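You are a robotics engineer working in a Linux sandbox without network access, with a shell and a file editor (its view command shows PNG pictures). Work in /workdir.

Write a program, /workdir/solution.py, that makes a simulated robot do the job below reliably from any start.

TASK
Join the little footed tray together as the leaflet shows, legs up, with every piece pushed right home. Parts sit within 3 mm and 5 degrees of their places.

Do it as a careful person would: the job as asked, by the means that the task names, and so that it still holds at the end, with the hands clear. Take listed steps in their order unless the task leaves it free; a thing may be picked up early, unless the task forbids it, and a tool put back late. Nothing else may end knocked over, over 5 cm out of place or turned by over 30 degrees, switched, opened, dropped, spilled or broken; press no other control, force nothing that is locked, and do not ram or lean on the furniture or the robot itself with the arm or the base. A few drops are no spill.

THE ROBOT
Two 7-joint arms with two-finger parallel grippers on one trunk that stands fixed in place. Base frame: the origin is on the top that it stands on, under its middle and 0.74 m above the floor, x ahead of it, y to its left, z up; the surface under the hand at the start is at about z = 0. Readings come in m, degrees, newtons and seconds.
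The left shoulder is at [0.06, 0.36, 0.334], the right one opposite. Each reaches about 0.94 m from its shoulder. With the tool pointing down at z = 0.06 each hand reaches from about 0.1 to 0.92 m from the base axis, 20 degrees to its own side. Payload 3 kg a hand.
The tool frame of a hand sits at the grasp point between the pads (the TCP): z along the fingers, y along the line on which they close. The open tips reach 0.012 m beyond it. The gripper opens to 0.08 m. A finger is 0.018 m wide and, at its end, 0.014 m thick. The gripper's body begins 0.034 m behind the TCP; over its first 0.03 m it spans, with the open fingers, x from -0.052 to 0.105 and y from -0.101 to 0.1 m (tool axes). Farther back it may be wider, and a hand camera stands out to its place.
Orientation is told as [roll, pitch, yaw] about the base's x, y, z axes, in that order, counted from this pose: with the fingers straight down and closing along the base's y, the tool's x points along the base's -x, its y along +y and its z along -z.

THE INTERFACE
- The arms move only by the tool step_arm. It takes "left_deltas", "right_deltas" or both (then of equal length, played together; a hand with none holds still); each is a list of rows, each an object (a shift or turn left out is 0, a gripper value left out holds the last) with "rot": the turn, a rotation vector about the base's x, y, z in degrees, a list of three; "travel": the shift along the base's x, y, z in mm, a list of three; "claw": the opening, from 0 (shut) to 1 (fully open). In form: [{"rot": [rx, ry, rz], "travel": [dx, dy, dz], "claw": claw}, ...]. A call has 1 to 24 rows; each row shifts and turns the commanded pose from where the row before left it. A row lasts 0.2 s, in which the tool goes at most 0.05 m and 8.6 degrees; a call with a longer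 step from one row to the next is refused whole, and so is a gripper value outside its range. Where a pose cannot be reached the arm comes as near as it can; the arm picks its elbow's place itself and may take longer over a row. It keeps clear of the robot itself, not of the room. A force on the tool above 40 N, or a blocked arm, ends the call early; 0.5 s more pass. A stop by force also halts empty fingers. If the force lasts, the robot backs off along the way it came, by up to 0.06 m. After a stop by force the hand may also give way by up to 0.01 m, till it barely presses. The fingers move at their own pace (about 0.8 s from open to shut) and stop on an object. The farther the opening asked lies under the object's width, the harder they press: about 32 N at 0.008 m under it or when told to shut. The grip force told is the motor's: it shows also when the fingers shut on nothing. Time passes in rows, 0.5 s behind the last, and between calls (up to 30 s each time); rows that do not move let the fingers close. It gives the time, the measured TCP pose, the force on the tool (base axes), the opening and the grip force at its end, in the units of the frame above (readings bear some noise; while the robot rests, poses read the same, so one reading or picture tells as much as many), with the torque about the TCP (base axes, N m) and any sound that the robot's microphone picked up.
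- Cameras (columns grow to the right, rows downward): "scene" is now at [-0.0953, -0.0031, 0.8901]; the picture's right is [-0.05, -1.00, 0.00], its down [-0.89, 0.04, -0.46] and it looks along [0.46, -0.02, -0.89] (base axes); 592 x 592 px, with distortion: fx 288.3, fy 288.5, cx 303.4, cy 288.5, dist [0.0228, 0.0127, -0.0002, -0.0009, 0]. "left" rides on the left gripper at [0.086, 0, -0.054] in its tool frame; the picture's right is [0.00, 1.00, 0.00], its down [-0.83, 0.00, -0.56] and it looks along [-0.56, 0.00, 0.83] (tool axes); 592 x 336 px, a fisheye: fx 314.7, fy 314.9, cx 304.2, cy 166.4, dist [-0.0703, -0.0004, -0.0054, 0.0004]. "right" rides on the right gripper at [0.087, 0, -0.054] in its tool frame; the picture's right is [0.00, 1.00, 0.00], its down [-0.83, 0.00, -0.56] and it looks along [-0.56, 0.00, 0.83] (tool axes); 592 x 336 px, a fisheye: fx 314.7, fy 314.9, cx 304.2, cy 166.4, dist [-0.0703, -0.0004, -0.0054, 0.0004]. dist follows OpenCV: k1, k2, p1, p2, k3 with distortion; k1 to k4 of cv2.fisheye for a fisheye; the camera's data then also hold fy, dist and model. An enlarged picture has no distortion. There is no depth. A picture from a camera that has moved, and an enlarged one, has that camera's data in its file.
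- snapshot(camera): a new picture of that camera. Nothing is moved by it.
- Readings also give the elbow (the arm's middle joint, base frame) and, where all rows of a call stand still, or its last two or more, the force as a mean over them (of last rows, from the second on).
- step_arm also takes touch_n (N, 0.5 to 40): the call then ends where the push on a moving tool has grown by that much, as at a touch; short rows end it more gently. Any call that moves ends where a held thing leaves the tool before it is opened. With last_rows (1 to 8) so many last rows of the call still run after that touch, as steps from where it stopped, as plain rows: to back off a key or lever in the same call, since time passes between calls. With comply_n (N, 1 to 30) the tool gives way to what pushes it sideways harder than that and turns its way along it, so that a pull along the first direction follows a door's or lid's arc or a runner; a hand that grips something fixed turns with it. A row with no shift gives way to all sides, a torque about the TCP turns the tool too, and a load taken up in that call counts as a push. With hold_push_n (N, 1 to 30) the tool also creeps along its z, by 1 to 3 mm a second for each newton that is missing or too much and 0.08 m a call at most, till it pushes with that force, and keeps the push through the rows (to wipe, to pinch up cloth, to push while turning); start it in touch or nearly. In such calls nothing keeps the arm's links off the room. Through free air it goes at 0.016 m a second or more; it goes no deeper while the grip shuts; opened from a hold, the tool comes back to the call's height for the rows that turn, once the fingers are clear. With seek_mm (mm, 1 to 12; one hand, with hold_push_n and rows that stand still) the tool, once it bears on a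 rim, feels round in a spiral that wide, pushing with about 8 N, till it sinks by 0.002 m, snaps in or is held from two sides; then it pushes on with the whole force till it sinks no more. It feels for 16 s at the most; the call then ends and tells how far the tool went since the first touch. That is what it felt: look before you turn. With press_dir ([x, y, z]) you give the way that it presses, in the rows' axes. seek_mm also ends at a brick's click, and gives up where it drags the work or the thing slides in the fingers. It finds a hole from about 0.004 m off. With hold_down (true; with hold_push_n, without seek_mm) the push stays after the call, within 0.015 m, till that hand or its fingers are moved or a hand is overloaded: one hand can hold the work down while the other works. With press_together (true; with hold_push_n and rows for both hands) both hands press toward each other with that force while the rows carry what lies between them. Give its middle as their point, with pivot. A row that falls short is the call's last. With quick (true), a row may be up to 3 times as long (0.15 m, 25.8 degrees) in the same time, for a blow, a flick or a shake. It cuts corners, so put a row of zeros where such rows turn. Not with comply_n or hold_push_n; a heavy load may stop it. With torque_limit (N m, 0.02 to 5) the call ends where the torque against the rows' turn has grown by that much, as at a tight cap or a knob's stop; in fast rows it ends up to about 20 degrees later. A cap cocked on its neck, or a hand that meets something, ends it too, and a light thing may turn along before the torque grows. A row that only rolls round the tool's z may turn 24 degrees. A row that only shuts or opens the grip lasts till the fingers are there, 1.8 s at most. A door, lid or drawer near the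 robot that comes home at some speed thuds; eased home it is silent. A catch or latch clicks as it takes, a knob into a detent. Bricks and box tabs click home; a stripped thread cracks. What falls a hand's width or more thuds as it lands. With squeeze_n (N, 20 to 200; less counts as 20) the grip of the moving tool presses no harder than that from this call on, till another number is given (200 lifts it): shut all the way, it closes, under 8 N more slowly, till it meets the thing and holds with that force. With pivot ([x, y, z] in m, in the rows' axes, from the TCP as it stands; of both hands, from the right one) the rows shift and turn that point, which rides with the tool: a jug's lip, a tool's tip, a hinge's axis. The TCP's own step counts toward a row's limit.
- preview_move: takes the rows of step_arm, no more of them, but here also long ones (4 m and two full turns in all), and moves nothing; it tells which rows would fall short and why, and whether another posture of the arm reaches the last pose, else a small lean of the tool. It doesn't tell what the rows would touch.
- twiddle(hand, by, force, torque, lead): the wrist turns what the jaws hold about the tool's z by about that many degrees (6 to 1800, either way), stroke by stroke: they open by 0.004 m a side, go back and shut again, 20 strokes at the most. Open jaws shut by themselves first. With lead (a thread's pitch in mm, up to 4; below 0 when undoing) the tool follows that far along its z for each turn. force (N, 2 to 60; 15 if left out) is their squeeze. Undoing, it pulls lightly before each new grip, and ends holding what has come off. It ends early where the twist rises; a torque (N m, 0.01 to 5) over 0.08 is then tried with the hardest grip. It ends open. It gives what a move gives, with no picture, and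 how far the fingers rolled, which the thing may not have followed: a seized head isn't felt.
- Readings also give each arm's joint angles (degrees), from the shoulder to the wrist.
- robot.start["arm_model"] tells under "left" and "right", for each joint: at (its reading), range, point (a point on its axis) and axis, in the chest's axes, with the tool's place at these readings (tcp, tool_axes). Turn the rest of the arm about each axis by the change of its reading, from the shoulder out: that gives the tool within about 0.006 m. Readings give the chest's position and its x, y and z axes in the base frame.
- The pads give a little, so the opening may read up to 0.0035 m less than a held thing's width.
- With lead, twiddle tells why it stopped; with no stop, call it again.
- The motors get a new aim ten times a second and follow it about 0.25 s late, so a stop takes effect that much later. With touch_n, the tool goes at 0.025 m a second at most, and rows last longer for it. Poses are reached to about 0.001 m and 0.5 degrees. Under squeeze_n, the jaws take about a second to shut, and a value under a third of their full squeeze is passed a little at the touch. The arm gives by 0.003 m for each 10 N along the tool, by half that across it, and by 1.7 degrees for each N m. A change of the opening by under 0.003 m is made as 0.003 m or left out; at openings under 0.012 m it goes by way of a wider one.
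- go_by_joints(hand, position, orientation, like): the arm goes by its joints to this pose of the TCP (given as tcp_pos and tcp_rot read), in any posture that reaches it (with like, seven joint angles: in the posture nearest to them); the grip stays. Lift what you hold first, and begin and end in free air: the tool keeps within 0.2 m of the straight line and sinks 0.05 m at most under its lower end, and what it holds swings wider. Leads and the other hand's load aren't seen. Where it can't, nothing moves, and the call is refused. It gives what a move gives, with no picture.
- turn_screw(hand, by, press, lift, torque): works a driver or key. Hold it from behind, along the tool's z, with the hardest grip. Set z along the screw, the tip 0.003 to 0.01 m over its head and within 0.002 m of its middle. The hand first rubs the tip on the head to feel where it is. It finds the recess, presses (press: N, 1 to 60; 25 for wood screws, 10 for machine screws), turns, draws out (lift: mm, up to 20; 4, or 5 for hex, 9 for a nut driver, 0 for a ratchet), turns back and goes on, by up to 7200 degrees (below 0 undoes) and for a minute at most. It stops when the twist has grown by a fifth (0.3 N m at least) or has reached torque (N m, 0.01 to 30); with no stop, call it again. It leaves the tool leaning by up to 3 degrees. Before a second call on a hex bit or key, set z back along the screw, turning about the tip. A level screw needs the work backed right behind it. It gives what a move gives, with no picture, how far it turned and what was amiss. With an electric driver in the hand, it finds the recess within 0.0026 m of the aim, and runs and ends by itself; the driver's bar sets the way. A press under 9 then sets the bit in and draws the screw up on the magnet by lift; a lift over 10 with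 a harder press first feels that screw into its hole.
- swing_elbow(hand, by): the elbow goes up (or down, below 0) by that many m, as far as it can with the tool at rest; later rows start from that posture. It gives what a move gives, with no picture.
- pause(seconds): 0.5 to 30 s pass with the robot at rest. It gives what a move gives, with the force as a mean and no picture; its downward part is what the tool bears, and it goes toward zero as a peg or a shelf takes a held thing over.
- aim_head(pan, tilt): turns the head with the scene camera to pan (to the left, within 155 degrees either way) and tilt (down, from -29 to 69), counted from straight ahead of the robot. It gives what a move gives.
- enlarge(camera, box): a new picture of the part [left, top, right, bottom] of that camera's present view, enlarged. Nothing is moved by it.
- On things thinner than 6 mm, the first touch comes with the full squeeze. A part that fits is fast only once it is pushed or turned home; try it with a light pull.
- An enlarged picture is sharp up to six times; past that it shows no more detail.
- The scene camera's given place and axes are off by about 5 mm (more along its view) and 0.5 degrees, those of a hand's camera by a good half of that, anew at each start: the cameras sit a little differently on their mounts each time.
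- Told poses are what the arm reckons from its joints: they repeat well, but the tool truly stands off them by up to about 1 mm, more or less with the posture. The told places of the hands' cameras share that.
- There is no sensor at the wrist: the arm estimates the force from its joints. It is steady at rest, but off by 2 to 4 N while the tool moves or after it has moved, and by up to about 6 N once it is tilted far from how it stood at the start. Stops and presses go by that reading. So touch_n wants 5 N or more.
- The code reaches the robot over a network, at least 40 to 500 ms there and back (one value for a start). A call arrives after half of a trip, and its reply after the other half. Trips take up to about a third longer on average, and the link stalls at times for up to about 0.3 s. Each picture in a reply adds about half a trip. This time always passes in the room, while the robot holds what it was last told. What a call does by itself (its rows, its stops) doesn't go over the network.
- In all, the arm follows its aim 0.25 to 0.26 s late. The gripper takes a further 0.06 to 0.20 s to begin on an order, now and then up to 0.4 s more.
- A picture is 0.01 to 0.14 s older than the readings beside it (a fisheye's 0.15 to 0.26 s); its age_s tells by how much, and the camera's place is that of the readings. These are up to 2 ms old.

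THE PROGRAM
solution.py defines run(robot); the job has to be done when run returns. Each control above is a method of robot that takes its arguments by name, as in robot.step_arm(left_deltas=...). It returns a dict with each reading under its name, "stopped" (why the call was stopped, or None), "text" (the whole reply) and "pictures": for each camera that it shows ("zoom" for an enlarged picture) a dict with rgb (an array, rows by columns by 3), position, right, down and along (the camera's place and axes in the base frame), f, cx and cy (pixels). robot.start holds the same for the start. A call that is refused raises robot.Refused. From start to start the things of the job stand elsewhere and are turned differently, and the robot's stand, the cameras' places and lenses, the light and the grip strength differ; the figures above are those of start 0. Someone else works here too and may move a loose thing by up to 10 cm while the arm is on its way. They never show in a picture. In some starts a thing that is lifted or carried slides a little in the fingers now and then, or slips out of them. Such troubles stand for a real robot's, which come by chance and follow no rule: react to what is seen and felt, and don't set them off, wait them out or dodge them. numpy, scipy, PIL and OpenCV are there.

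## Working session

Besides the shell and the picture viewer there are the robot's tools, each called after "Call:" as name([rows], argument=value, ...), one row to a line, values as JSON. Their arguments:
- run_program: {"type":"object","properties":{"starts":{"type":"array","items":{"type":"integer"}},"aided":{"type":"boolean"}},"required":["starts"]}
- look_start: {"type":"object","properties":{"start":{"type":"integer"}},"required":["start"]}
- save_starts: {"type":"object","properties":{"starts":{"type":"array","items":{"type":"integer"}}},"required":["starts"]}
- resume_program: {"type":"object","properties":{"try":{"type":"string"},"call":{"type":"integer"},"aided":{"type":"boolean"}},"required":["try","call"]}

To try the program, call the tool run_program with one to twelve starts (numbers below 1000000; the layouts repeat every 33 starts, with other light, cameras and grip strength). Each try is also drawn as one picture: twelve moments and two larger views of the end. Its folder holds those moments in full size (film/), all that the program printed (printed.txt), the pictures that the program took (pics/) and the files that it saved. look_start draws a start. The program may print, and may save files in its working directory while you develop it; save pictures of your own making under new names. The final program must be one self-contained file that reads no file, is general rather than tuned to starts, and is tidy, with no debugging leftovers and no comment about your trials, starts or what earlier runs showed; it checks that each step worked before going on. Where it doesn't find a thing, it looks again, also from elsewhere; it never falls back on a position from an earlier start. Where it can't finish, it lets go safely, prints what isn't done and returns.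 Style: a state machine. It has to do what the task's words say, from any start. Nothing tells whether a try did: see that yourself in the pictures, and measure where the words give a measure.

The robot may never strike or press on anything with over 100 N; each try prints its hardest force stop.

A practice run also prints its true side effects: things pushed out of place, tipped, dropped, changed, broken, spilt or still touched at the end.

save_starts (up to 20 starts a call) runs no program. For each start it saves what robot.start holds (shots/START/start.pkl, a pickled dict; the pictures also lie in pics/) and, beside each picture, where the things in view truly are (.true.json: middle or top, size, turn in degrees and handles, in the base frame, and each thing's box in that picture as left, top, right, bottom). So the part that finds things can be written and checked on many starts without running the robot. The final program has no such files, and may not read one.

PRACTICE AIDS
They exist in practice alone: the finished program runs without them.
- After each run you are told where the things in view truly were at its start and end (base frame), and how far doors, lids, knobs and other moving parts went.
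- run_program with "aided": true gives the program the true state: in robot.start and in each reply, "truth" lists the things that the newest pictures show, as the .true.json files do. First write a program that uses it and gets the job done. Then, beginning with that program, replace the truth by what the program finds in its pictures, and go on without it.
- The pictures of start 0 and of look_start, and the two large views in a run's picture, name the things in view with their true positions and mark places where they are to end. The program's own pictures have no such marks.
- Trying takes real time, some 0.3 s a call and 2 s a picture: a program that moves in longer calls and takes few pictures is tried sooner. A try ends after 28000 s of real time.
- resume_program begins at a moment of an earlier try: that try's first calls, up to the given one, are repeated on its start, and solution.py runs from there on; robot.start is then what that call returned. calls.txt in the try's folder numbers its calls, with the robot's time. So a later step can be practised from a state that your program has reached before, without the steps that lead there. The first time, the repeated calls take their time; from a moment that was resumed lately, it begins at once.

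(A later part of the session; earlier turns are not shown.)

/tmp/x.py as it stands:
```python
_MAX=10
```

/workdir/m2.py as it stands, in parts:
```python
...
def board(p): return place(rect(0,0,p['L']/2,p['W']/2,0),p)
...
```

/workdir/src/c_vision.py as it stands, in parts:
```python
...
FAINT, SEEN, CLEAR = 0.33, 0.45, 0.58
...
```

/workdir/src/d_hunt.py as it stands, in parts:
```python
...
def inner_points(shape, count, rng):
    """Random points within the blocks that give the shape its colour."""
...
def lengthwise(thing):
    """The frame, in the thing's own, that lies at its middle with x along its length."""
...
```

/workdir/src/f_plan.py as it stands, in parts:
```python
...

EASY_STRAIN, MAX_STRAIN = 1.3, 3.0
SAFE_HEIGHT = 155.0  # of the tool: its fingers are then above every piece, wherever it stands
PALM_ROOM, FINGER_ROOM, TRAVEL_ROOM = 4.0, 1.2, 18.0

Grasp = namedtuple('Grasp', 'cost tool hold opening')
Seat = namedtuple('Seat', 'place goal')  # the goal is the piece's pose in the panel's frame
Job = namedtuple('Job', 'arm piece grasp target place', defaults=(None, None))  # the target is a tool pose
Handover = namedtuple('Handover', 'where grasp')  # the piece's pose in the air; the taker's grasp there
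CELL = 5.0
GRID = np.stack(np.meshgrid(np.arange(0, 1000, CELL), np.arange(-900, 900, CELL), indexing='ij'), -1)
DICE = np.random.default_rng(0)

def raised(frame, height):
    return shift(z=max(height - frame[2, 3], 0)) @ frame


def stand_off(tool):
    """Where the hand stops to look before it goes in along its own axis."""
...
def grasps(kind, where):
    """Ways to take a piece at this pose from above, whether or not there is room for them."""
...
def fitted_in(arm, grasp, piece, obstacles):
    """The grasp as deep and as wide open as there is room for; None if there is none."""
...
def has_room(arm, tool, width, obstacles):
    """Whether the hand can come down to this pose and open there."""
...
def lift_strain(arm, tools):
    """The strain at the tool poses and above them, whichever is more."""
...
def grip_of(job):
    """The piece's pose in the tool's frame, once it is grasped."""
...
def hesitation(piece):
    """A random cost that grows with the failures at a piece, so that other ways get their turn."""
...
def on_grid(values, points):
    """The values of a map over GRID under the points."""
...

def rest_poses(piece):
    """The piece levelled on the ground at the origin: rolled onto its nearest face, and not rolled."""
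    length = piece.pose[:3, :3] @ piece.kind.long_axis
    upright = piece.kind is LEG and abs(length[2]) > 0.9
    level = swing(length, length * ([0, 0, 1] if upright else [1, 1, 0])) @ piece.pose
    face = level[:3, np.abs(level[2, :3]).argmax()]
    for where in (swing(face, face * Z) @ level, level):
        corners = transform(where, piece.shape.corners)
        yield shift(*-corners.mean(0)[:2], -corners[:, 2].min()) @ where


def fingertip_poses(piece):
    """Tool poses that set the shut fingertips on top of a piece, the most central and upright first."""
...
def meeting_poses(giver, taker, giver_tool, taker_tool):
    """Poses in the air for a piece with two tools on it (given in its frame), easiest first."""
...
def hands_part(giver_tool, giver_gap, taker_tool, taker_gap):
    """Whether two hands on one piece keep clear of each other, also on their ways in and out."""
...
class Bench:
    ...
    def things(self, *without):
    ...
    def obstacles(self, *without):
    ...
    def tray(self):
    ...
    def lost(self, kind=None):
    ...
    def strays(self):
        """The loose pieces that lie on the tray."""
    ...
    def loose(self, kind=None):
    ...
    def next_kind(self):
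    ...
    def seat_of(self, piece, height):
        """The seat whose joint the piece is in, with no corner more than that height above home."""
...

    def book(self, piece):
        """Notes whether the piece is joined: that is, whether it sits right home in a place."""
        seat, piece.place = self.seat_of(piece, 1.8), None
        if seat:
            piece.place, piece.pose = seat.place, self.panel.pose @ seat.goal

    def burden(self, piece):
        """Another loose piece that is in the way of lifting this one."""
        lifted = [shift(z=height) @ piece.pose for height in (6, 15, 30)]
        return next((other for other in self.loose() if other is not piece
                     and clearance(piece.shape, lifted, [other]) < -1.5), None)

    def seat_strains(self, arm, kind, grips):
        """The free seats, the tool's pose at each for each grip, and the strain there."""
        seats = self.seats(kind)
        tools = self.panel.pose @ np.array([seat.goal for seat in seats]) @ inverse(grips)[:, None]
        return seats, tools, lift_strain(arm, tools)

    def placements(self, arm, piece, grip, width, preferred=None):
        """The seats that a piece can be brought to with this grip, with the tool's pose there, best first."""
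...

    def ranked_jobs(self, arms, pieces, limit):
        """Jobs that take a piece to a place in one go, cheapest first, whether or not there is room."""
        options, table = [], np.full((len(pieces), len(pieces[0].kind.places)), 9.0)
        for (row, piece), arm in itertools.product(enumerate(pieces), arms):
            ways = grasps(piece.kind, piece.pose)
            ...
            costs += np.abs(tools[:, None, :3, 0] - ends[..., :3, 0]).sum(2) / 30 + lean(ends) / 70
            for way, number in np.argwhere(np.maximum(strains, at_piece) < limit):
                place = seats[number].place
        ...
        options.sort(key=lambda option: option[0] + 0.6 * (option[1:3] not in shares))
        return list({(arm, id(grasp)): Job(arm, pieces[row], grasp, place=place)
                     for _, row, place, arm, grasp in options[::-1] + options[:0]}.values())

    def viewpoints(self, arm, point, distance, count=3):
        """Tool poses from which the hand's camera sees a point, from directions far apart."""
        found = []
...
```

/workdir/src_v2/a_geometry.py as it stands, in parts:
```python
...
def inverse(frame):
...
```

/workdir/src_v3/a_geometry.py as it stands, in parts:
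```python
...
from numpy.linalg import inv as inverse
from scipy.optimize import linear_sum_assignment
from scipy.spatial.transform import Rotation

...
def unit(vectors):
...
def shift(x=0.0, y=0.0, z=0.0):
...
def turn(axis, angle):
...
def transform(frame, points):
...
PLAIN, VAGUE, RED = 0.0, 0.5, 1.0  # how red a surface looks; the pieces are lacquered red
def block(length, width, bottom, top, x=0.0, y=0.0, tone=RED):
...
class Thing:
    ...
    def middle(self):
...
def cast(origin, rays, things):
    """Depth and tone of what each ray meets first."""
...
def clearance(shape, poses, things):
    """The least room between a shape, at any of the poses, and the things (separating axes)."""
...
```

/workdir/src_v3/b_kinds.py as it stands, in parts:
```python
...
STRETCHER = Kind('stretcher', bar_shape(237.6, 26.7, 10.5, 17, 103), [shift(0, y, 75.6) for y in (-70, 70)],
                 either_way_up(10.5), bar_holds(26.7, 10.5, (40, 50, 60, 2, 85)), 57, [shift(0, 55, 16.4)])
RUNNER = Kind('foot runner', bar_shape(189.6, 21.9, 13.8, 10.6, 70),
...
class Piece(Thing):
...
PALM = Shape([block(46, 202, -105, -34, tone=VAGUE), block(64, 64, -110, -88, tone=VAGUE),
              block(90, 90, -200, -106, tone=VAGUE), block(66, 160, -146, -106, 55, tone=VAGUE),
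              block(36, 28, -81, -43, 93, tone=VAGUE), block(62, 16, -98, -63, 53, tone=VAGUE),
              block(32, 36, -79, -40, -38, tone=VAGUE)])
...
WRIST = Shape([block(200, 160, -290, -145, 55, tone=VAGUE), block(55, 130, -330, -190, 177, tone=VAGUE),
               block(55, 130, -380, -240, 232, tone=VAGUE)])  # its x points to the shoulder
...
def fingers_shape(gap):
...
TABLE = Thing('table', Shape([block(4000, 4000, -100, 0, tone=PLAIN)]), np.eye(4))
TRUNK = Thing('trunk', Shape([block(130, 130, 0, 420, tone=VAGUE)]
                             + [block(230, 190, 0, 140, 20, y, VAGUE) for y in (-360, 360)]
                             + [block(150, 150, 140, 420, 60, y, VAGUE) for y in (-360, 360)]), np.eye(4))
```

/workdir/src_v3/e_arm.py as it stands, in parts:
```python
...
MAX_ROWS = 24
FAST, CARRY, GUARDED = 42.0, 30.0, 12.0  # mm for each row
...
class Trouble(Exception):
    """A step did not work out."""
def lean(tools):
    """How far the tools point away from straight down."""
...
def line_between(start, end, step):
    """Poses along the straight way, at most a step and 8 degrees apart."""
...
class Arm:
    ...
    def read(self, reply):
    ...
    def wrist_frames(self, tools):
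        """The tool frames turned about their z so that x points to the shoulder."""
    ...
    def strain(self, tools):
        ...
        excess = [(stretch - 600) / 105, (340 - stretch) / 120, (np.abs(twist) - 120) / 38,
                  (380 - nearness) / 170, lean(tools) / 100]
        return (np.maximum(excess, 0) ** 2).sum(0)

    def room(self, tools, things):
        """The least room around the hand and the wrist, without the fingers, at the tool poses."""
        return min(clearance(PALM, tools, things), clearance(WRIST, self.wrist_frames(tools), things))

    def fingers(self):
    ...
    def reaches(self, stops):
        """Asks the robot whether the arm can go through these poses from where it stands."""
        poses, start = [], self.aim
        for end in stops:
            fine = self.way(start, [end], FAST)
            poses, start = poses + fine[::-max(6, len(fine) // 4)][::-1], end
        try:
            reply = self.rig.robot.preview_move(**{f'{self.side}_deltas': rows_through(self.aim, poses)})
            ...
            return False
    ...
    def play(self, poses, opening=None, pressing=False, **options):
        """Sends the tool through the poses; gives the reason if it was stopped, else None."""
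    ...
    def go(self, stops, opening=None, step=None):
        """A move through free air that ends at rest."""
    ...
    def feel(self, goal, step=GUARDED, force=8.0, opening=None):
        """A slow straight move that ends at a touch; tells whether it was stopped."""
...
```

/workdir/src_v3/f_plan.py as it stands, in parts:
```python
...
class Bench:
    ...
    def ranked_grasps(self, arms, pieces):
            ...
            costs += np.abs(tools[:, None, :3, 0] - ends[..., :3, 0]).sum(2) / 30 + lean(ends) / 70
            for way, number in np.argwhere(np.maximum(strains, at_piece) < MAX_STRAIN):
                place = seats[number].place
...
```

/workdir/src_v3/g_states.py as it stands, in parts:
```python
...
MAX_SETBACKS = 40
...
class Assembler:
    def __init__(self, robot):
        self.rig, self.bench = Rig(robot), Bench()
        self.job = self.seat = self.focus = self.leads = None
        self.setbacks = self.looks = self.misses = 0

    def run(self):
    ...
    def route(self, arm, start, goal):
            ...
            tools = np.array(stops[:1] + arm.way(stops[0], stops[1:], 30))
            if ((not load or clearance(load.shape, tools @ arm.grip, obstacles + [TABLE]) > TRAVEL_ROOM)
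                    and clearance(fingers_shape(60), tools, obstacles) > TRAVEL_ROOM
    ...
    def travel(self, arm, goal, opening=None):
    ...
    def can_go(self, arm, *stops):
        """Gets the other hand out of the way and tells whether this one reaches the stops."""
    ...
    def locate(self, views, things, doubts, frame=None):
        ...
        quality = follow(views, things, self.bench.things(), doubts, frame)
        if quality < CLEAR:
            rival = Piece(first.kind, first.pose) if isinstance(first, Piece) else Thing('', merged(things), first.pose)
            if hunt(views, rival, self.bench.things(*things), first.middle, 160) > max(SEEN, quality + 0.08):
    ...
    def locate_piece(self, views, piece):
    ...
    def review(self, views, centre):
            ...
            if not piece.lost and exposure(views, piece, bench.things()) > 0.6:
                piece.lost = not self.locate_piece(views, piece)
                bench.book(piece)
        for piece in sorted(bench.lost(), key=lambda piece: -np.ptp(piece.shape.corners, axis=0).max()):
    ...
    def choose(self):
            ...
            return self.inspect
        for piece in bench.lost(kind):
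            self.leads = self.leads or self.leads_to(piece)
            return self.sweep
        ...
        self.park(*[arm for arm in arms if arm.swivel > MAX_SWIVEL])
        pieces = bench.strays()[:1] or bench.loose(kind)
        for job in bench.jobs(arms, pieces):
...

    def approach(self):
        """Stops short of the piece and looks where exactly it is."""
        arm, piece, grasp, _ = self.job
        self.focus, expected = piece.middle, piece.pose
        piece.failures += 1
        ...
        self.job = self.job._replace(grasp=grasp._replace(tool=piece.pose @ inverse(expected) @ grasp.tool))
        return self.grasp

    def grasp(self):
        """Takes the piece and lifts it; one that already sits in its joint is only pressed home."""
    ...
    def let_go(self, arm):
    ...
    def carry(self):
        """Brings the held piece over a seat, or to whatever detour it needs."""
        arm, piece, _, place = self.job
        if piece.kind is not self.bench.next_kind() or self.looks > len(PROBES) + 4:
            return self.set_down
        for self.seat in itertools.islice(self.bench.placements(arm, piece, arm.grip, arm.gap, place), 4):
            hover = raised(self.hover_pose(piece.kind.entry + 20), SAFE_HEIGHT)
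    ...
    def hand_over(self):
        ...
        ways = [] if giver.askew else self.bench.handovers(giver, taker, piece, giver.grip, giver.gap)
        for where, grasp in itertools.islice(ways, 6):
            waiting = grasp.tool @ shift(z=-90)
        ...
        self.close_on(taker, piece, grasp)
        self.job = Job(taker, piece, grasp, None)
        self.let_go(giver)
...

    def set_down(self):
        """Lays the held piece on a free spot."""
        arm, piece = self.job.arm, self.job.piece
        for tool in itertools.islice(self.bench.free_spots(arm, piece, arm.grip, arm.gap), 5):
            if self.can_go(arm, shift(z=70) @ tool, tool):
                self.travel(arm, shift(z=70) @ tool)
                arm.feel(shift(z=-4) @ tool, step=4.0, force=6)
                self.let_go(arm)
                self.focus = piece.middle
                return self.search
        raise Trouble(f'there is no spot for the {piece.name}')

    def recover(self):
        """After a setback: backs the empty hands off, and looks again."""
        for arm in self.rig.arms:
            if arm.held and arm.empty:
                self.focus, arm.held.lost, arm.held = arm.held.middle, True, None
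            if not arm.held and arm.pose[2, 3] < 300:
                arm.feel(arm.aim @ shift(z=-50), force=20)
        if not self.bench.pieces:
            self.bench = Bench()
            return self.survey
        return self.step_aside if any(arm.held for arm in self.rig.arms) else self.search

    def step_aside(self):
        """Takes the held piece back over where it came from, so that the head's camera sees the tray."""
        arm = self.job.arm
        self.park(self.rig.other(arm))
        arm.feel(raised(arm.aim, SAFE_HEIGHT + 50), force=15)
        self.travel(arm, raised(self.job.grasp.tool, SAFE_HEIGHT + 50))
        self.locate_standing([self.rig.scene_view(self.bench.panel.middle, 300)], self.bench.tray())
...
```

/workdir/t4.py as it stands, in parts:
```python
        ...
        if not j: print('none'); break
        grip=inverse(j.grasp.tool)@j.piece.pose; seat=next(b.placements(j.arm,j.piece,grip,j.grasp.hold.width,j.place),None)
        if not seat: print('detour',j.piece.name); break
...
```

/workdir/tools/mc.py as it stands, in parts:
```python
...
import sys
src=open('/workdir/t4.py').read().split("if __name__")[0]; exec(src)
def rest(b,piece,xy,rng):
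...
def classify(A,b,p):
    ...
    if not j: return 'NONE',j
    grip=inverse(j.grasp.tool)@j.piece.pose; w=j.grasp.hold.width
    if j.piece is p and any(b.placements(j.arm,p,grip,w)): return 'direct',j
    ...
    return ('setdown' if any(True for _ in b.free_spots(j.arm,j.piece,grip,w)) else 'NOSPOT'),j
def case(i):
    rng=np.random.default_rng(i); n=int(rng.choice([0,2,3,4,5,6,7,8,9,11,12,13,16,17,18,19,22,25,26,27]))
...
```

```bash
cd /workdir; python - <<'E'
p='/workdir/src/f_plan.py'; s=open(p).read()
def rep(a,b):
    global s
    assert s.count(a)==1,(s.count(a),a); s=s.replace(a,b)
rep('EASY_STRAIN, MAX_STRAIN = 1.3, 3.0','MAX_STRAIN = 3.0  # beyond it, the robot is not even asked whether it reaches a pose')
rep('def ranked_jobs(self, arms, pieces, limit):','def ranked_jobs(self, arms, pieces):')
rep('at_piece) < limit)','at_piece) < MAX_STRAIN)')
rep('''len(pieces[0].kind.places)), 9.0)''','''len(pieces[0].kind.places)), 12.0)''')
i=s.index("    def burden(self"); j=s.index("    def seat_strains")
s=s[:i]+'''    def burdens(self, piece):
        """The other loose pieces that are in the way of lifting this one."""
        lifted = [shift(z=height) @ piece.pose for height in (6, 15, 30)]
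        return [other for other in self.loose() if other is not piece and clearance(piece.shape, lifted, [other]) < -1.5]

    def blockers(self, arms, piece):
        """The loose pieces that lie on a piece, or without which it could be taken."""
        near = [other for other in self.loose() if other is not piece and clearance(piece.shape, piece.pose, [other]) < 95]
        return self.burdens(piece) or [other for other in near if any(self.takings(arms, [piece], other))]

'''+s[j:]
i=s.index("        return list({(arm, id(grasp))"); j=s.index("    def viewpoints")
s=s[:i]+'''        jobs = {}
        for _, row, place, arm, grasp in options:
            jobs.setdefault((arm, id(grasp)), Job(arm, pieces[row], grasp, place=place))
        return jobs.values()

    def feasible(self, jobs, *ignored):
        """Those of the jobs that the hand has room for, with their grasps fitted in."""
        for job in jobs:
            grasp = fitted_in(job.arm, job.grasp, job.piece, self.obstacles(job.piece, *ignored))
            if grasp:
                yield job._replace(grasp=grasp)

    def takings(self, arms, pieces, *ignored):
        """Jobs that just take one of the pieces up, easiest first."""
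        options = []
        for arm, piece in itertools.product(arms, pieces):
            ways = grasps(piece.kind, piece.pose)
            strains = lift_strain(arm, np.array([grasp.tool for grasp in ways]))
            options += [(strain + grasp.cost + hesitation(piece), Job(arm, piece, grasp))
                        for strain, grasp in zip(strains, ways) if strain < MAX_STRAIN]
        return self.feasible((job for _, job in sorted(options, key=lambda option: option[0])), *ignored)

    def jobs(self, arms, pieces):
        """Ways to go on with one of the pieces, best first: straight to its seat, by way of the other
        hand, by laying it or its neighbour elsewhere, or by dragging it to where it can be taken."""
        free = [piece for piece in pieces if not self.burdens(piece)]
        due = [piece for piece in free if piece.kind is self.next_kind()]
        for job in self.feasible(self.ranked_jobs(arms, due) if due else []):
            for _, tool in first(2, self.placements(job.arm, job.piece, grip_of(job), job.grasp.hold.width, job.place)):
                yield job._replace(target=tool)
        for job in first(40, self.takings(arms, due)):
            taker = arms[job.arm is arms[0]]
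            for where, _ in first(1, self.handovers(job.arm, taker, job.piece, grip_of(job), job.grasp.hold.width)):
                yield job._replace(target=where @ inverse(grip_of(job)))
        yield from self.clearings(arms, free)
        for piece in pieces:
            yield from self.clearings(arms, [other for other in self.blockers(arms, piece) if not self.burdens(other)])
        for piece in pieces:
            yield from self.draggings(arms, piece)

    def handovers(self, giver, taker, piece, grip, width):
        """Ways to pass a piece to the other hand such that this one can bring it to a seat."""
        ways_up = {round(spin[2, 2]): spin for spin in piece.kind.symmetries}.values()
        ways = [grasp._replace(tool=inverse(spin) @ grasp.tool) for spin in ways_up for grasp in grasps(piece.kind, spin)]
        _, tools, strains = self.seat_strains(taker, piece.kind, inverse([grasp.tool for grasp in ways]))
        costs = (strains + lean(tools) / 70).min(1) + [grasp.cost for grasp in ways]
        for grasp in (ways[n] for n in np.argsort(costs) if strains[n].min() < 1.2):
            if (not hands_part(inverse(grip), width + 14, grasp.tool, grasp.opening)
                    or clearance(PALM, grasp.tool, [Thing('piece', piece.shape, np.eye(4))]) < PALM_ROOM
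                    or not any(self.placements(taker, piece, inverse(grasp.tool), grasp.hold.width))):
                continue
            for meeting in meeting_poses(giver, taker, inverse(grip), grasp.tool)[:12]:
                hands = ((giver, meeting @ inverse(grip)), (taker, meeting @ grasp.tool))
                if all(arm.room([tool, tool @ shift(z=-90)], self.obstacles(piece)) > TRAVEL_ROOM for arm, tool in hands):
                    yield Handover(meeting, grasp._replace(tool=meeting @ grasp.tool))
                    break

    def ground(self, piece):
        """Maps over GRID: the height, the way to the next step or the table's rim, and that to tall things."""
        eye = 1e5 * Z
        rays = unit(np.c_[GRID.reshape(-1, 2), np.zeros(GRID.size // 2)] - eye)
        heights = (eye[2] + cast(eye, rays, self.obstacles(piece))[0] * rays[:, 2]).reshape(GRID.shape[:2])
        feet = [transform(thing.pose, thing.shape.corners) for thing in self.things(*self.pieces)] + [ARM_BASES]
        flat = (Delaunay(np.concatenate(feet)[:, :2]).find_simplex(GRID) >= 0) & (heights < 9)
        flat &= ndimage.morphological_gradient(heights, 2) < 1
        return heights, CELL * ndimage.distance_transform_edt(flat), CELL * ndimage.distance_transform_edt(heights < 45)

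    def free_spots(self, arm, piece, grip, width):
        """Tool poses that lay a held piece in the open, on the table or on a board."""
        heights, margins, openness = self.ground(piece)
        points = np.r_[piece.shape.corners, inner_points(piece.shape, 40, DICE)]
        for rest in rest_poses(piece):
            spots = np.array([turn(Z, yaw) @ rest for yaw in range(0, 360, 10)])[DICE.integers(36, size=20000)]
            spots[:, :3, 3] += DICE.choice(np.dstack([GRID, heights])[margins > 12], len(spots))
            under = points @ spots[:, :3, :3].transpose(0, 2, 1) + spots[:, None, :3, 3]
            margin, tools = on_grid(margins, under).min(1), spots @ inverse(grip)
            costs = lift_strain(arm, tools) + np.linalg.norm(spots[:, :2, 3] - piece.middle[:2], axis=1) / 900
            costs -= np.minimum(margin, 35) / 50 + np.minimum(on_grid(openness, under).mean(1), 130) / 100
            for tool in tools[margin > 9][np.argsort(costs[margin > 9])[:250]]:
                tool = shift(z=max(FINGER_ROOM + 0.1 - self.fingers_height(tool, width + 14, heights), 0)) @ tool
                if lift_strain(arm, tool) < MAX_STRAIN and has_room(arm, tool, width, self.obstacles(piece)):
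                    yield tool

    def clearings(self, arms, pieces):
        """Jobs that lay one of the pieces elsewhere."""
        for job in first(10, self.takings(arms, pieces)):
            for tool in first(2, self.free_spots(job.arm, job.piece, grip_of(job), job.grasp.hold.width)):
                yield job._replace(target=tool)

    def draggings(self, arms, piece):
        """Jobs that draw a piece along under the shut fingertips, to where it can be taken."""
        obstacles, (_, margins, _) = self.obstacles(piece), self.ground(piece)
        for distance, bearing in itertools.product((30, 55, 80), DICE.permutation(range(0, 360, 30))):
            move = shift(*turn(Z, bearing)[:3, 0] * distance)
            way = line_between(shift(z=3) @ piece.pose, shift(z=3) @ move @ piece.pose, 10)
            if (clearance(piece.shape, way, obstacles) < 0
                    or not any(self.takings(arms, [Piece(piece.kind, move @ piece.pose)], piece))):
                continue
            for tool, arm in itertools.product(fingertip_poses(piece), arms):
                if all(lift_strain(arm, end) < 1.2 and has_room(arm, end, -14, obstacles) for end in (tool, move @ tool)):
                    yield Job(arm, piece, Grasp(0, tool, None, 0), move @ tool)
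                    break

'''+s[j:]
open(p,'w').write(s)
E
```

```text
(no output)
```

```bash
cd /workdir; python - <<'E'
def edit(p):
    global s,path
    path='/workdir/src/'+p; s=open(path).read()
def rep(a,b):
    global s
    assert s.count(a)==1,(s.count(a),a); s=s.replace(a,b); open(path,'w').write(s)
edit('f_plan.py')
rep('''    def ground(self, piece):''','''    def on_table(self, points):
        """Whether the points are surely over the table: between the things that stand on it."""
        feet = [transform(thing.pose, thing.shape.corners)[:, :2] for thing in self.things(*self.pieces)]
        return Delaunay(np.concatenate(feet + [ARM_BASES])).find_simplex(points[..., :2]) >= 0

    def ground(self, piece):''')
rep('''        feet = [transform(thing.pose, thing.shape.corners) for thing in self.things(*self.pieces)] + [ARM_BASES]
        flat = (Delaunay(np.concatenate(feet)[:, :2]).find_simplex(GRID) >= 0) & (heights < 9)
        flat &= ndimage.morphological_gradient(heights, 2) < 1
''','''        flat = self.on_table(GRID) & (heights < 9) & (ndimage.morphological_gradient(heights, 2) < 1)
''')
rep('''        for rest in rest_poses(piece):
            spots =''','''        for rest in rest_poses(piece, grip, width):
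            spots =''')
rep('''                tool = shift(z=max(FINGER_ROOM + 0.1 - self.fingers_height(tool, width + 14, heights), 0)) @ tool
''','')
rep('''def rest_poses(piece):
    """The piece levelled on the ground at the origin: rolled onto its nearest face, and not rolled."""''','''def rest_poses(piece, grip, width):
    """A held piece lowered to the ground at the origin: level on its nearest face, or only level lengthwise."""''')
rep('''        yield shift(*-corners.mean(0)[:2], -corners[:, 2].min()) @ where
''','''        where = shift(*-corners.mean(0)[:2], -corners[:, 2].min()) @ where
        jutting = 2 * FINGER_ROOM - clearance(fingers_shape(round(width) + 14), where @ inverse(grip), [TABLE])
        if jutting < 16:
            yield shift(z=max(jutting, 0)) @ where
''')
rep('''        obstacles, (_, margins, _) = self.obstacles(piece), self.ground(piece)
''','''        obstacles = self.obstacles(piece)
''')
rep('''            if (clearance(piece.shape, way, obstacles) < 0
''','''            if (clearance(piece.shape, way, obstacles) < 0 or not self.on_table(transform(move, piece.middle))
''')
rep("has_room(arm, end, -14, obstacles)","has_room(arm, end, 0, obstacles)")
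rep('''def raised(frame, height):''','''def first(count, items):
    return itertools.islice(items, count)


def raised(frame, height):''')
edit('a_geometry.py')
rep('''from scipy.optimize import linear_sum_assignment
''','''from scipy import ndimage
from scipy.optimize import linear_sum_assignment
from scipy.spatial import Delaunay
''')
edit('b_kinds.py')
rep("(40, 50, 60, 2, 85)","(40, 50, 60, 2, 85, 107)")
rep('''TRUNK = Thing(''','''ARM_BASES = [(60, -360), (60, 360)]
TRUNK = Thing(''')
rep('''[block(230, 190, 0, 140, 20, y, VAGUE) for y in (-360, 360)]''','''[block(230, 190, 0, 140, x - 40, y, VAGUE) for x, y in ARM_BASES]''')
rep('''[block(150, 150, 140, 420, 60, y, VAGUE) for y in (-360, 360)]''','''[block(150, 150, 140, 420, x, y, VAGUE) for x, y in ARM_BASES]''')
edit('e_arm.py')
rep('''(380 - nearness) / 170, lean(tools) / 100]''','''np.abs(twist) / 450, (380 - nearness) / 170, lean(tools) / 100]''')
rep('''        """The least room around the hand and the wrist, without the fingers, at the tool poses."""
        return min(clearance(PALM, tools, things), clearance(WRIST, self.wrist_frames(tools), things))
''','''        """The least room around the hand and the wrist at the tool poses; the wrist minds the trunk itself."""
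        foreign = [thing for thing in things if thing is not TRUNK]
        return min(clearance(PALM, tools, things), clearance(WRIST, self.wrist_frames(tools), foreign))
''')
rep('''        poses, start = [], self.aim
        for end in stops:
            fine = self.way(start, [end], FAST)
            poses, start = poses + fine[::-max(6, len(fine) // 4)][::-1], end
''','''        ways = [self.way(start, [end], FAST) for start, end in zip([self.aim] + stops, stops)]
        stride = max(5, sum(map(len, ways)) // (MAX_ROWS - len(stops)) + 1)
        poses = [tool for way in ways for tool in way[::-stride][::-1]]
''')
E
grep -n "first" src/f_plan.py src/g_states.py | grep -v '"""' | cut -c1-150; cat tools/mcview.py
```

```text
src/f_plan.py:20:def first(count, items):
src/f_plan.py:279:            for _, tool in first(2, self.placements(job.arm, job.piece, grip_of(job), job.grasp.hold.width, job.place)):
src/f_plan.py:281:        for job in first(40, self.takings(arms, due)):
src/f_plan.py:283:            for where, _ in first(1, self.handovers(job.arm, taker, job.piece, grip_of(job), job.grasp.hold.width)):
src/f_plan.py:338:        for job in first(10, self.takings(arms, pieces)):
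src/f_plan.py:339:            for tool in first(2, self.free_spots(job.arm, job.piece, grip_of(job), job.grasp.hold.width)):
src/g_states.py:109:        first = things[0]
src/g_states.py:112:            rival = Piece(first.kind, first.pose) if isinstance(first, Piece) else Thing('', merged(things), first.pose)
src/g_states.py:113:            if hunt(views, rival, self.bench.things(*things), first.middle, 160) > max(SEEN, quality + 0.08):
exec(open('/workdir/tools/mc.py').read().split("if __name__")[0].replace(".split(\"if __name__\")[0]",".split('if __na'+'me__')[0]")) if 0 else None
import runpy,sys
g=runpy.run_path('/workdir/tools/mc.py',run_name='x'); globals().update({k:v for k,v in g.items() if not k.startswith('__')})
ims=[]
for i in map(int,sys.argv[1:]):
    A,b,p,xy,rng,n,k=case(i); p.pose=np.load('/tmp/mc/%d.npy'%i); c=p.middle
    eye=np.r_[c[:2],3000.]; u=np.arange(-220,220,1.1); P=np.stack(np.meshgrid(-u,-u)[::-1],-1).reshape(-1,2)+c[:2]
    rays=unit(np.c_[P,np.zeros(len(P))]-eye); d,_=cast(eye,rays,b.obstacles()); d2,_=cast(eye,rays,[p]); z=(eye[2]+rays[:,2]*d).reshape(len(u),-1)
    im=np.repeat(np.clip(30+np.sqrt(np.maximum(z,0))*20,0,255)[...,None],3,2).astype(np.uint8); im[(d2<=d+.01).reshape(z.shape),1:]//=3
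    cv2.putText(im,str(i),(5,20),0,.7,(255,255,0),2); ims.append(im)
mont('/workdir/view/a.png',ims,4,1)
```

```bash
cd /workdir; sed -i 's/\bfirst(\([0-9c]\)/up_to(\1/g' src/f_plan.py; cat > tools/ed.py <<'E'
def edit(p):
    global s,path
    path='/workdir/src/'+p; s=open(path).read()
def rep(a,b,n=1):
    global s
    assert s.count(a)==n,(s.count(a),a); s=s.replace(a,b); open(path,'w').write(s)
def between(a,b,new):
    global s
    i=s.index(a); j=s.index(b,i); s=s[:i]+new+s[j:]; open(path,'w').write(s)
E
python - <<'E'
exec(open('/workdir/tools/ed.py').read())
edit('f_plan.py')
rep('''    def book(self, piece):
        """Notes whether the piece is joined: that is, whether it sits right home in a place."""
        seat, piece.place = self.seat_of(piece, 1.8), None''','''    def book(self, piece, height=HOME):
        """Notes whether the piece is joined: that is, whether it sits right home in a place."""
        seat, piece.place = self.seat_of(piece, height), None''')
rep('''PALM_ROOM, FINGER_ROOM, TRAVEL_ROOM = 4.0, 1.2, 18.0
''','''PALM_ROOM, FINGER_ROOM, TRAVEL_ROOM = 4.0, 1.2, 18.0
LOAD_ROOM = 30.0  # round a carried piece, which may slide in the fingers
HOME = 1.8  # how far above its place a piece may seem to be and still count as right home
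''')
edit('g_states.py')
rep("obstacles + [TABLE]) > TRAVEL_ROOM)","obstacles + [TABLE]) > LOAD_ROOM)")
rep("self.job = self.seat = self.focus = self.leads = None","self.job = self.seat = self.origin = self.focus = self.leads = None")
rep('''        if quality < CLEAR:
            rival = Piece(first.kind''','''        if quality < (CLEAR if first not in self.bench.tray()[1:] else FAINT):
            rival = Piece(first.kind''')
rep('''                piece.lost = not self.locate_piece(views, piece)
                bench.book(piece)''','''                piece.lost = not self.locate_piece(views, piece)
                bench.book(piece, HOME if piece.place is None else 2 * HOME)''')
rep('''        for piece in bench.lost(kind):
''','''        if self.setbacks >= MAX_SETBACKS:
            return self.finish
        for piece in bench.lost(kind):
''')
between("        pieces = bench.strays()[:1]","    def approach",'''        strays, pieces = bench.strays(), bench.loose(kind)
        others = [piece for piece in pieces if piece not in strays]
        for job in itertools.chain(bench.jobs(arms, strays), bench.jobs(arms, others)):
            tool, target = job.grasp.tool, job.target
            if self.can_go(job.arm, stand_off(tool), tool, raised(tool, HOVER), raised(target, HOVER), target):
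                self.job = job
                return self.approach
        self.focus = pieces[0].middle
        raise Trouble(f'no hand can take a {kind.name}')

''')
rep("        arm, piece, grasp, _ = self.job\n","        arm, piece, grasp = self.job[:3]\n",2)
rep('''        return self.grasp

''','''        return self.grasp if grasp.hold else self.drag

''')
rep('''        self.looks = self.misses = 0
        self.seat = self.bench''','''        self.looks = self.misses = 0
        self.origin, self.seat = piece.pose, self.bench''')
rep('''        arm, piece, _, place = self.job
''','''        arm, piece, place = self.job.arm, self.job.piece, self.job.place
''')
rep("for self.seat in itertools.islice(self.bench.placements(arm, piece, arm.grip, arm.gap, place), 4):","for self.seat, _ in up_to(8, self.bench.placements(arm, piece, arm.grip, arm.gap, place)):")
rep("itertools.islice(ways, 6)","up_to(6, ways)")
rep("Job(taker, piece, grasp, None)","Job(taker, piece, grasp)")
between("    def set_down","    def recover",'''    def set_down(self):
        """Lays the held piece on a free spot, or else back where it was."""
        arm, piece = self.job.arm, self.job.piece
        self.setbacks += 1
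        for tool in [*up_to(8, self.bench.free_spots(arm, piece, arm.grip, arm.gap)), self.origin @ inverse(arm.grip)]:
            above = shift(z=70) @ tool
            if arm.room([tool], self.bench.obstacles(piece)) > 0 and self.can_go(arm, above, tool):
                self.travel(arm, above)
                arm.feel(shift(z=-4) @ tool, step=4.0, force=6)
                self.let_go(arm)
                self.focus = piece.middle
                return self.search
        raise Trouble(f'there is no spot for the {piece.name}')

    def drag(self):
        """Draws a piece that the fingers cannot get round out into the open, under their tips."""
        arm, piece, grasp, target, _ = self.job
        self.setbacks += 1
        move = shift(*(target - grasp.tool)[:2, 3])
        arm.go([raised(grasp.tool, SAFE_HEIGHT)], 0)
        if arm.feel(shift(z=-6) @ grasp.tool, force=6):
            pressed = shift(z=-2) @ arm.aim
            arm.play([pressed] * 2, pressing=True)
            arm.play(line_between(pressed, move @ pressed, 5.0), pressing=True, touch_n=14)
        arm.feel(raised(arm.aim, SAFE_HEIGHT), force=20)
        piece.pose = move @ piece.pose
        self.focus = piece.middle
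        return self.search

''')
rep('''AHEAD = ''','''HOVER = 220.0  # about how high the tool gets between a piece's stand and its seat
AHEAD = ''')
E
python - <<'E'
p='/workdir/tools/mc.py'; s=open(p).read()
i=s.index("    grip=inverse(j.grasp.tool)"); j=s.index("def case")
s=s[:i]+'''    if j.grasp.hold is None: return 'drag',j
    grip=inverse(j.grasp.tool)@j.piece.pose; w=j.grasp.hold.width
    if j.piece is not p: return 'blocker',j
    if j.place is not None: return 'direct' if max(j.arm.strain(np.array([j.grasp.tool,j.target])))<1.3 else 'hard',j
    return 'handover' if j.target[2,3]>150 else 'setdown',j
'''+s[j:]
open(p,'w').write(s)
p='/workdir/t4.py'; s=open(p).read()
s=s.replace("seat=next(b.placements(j.arm,j.piece,grip,j.grasp.hold.width,j.place),None)","seat=next(b.placements(j.arm,j.piece,grip,j.grasp.hold.width,j.place),[None])[0]")
open(p,'w').write(s)
E
./build.sh dev /tmp/x.py; (python tools/mc.py 0 75 > /tmp/mc1.txt 2>&1 &  python tools/mc.py 75 150 > /tmp/mc2.txt 2>&1; wait); cat /tmp/mc[12].txt | awk '{print $2}' | sort | uniq -c; grep -hv "direct\|handover" /tmp/mc[12].txt; cat /tmp/mc[12].txt | awk '{print $NF+0}' | sort -n | tail -5
```

```text
1995 solution.py
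      2 blocker
     91 direct
      2 drag
     44 handover
      4 hard
      1 setdown
16 blocker leg n 12 k 6 z 25 slope -11 stray 15.8s
38 hard leg n 5 k 5 z 22 slope -15 stray 0.4s
52 drag leg n 27 k 7 z 11 slope 0 - 3.3s
62 hard leg n 9 k 7 z 25 slope 7 stray 0.1s
74 drag foot_runner n 4 k 10 z 50 slope -22 stray 9.4s
79 hard foot_runner n 3 k 11 z 26 slope -4 - 0.0s
90 blocker leg n 17 k 4 z 21 slope -4 - 7.8s
111 setdown long_apron n 11 k 1 z 21 slope 0 - 2.7s
147 hard foot_runner n 2 k 11 z 87 slope -38 stray 0.1s
7.8
9.4
11.8
11.9
15.8
```

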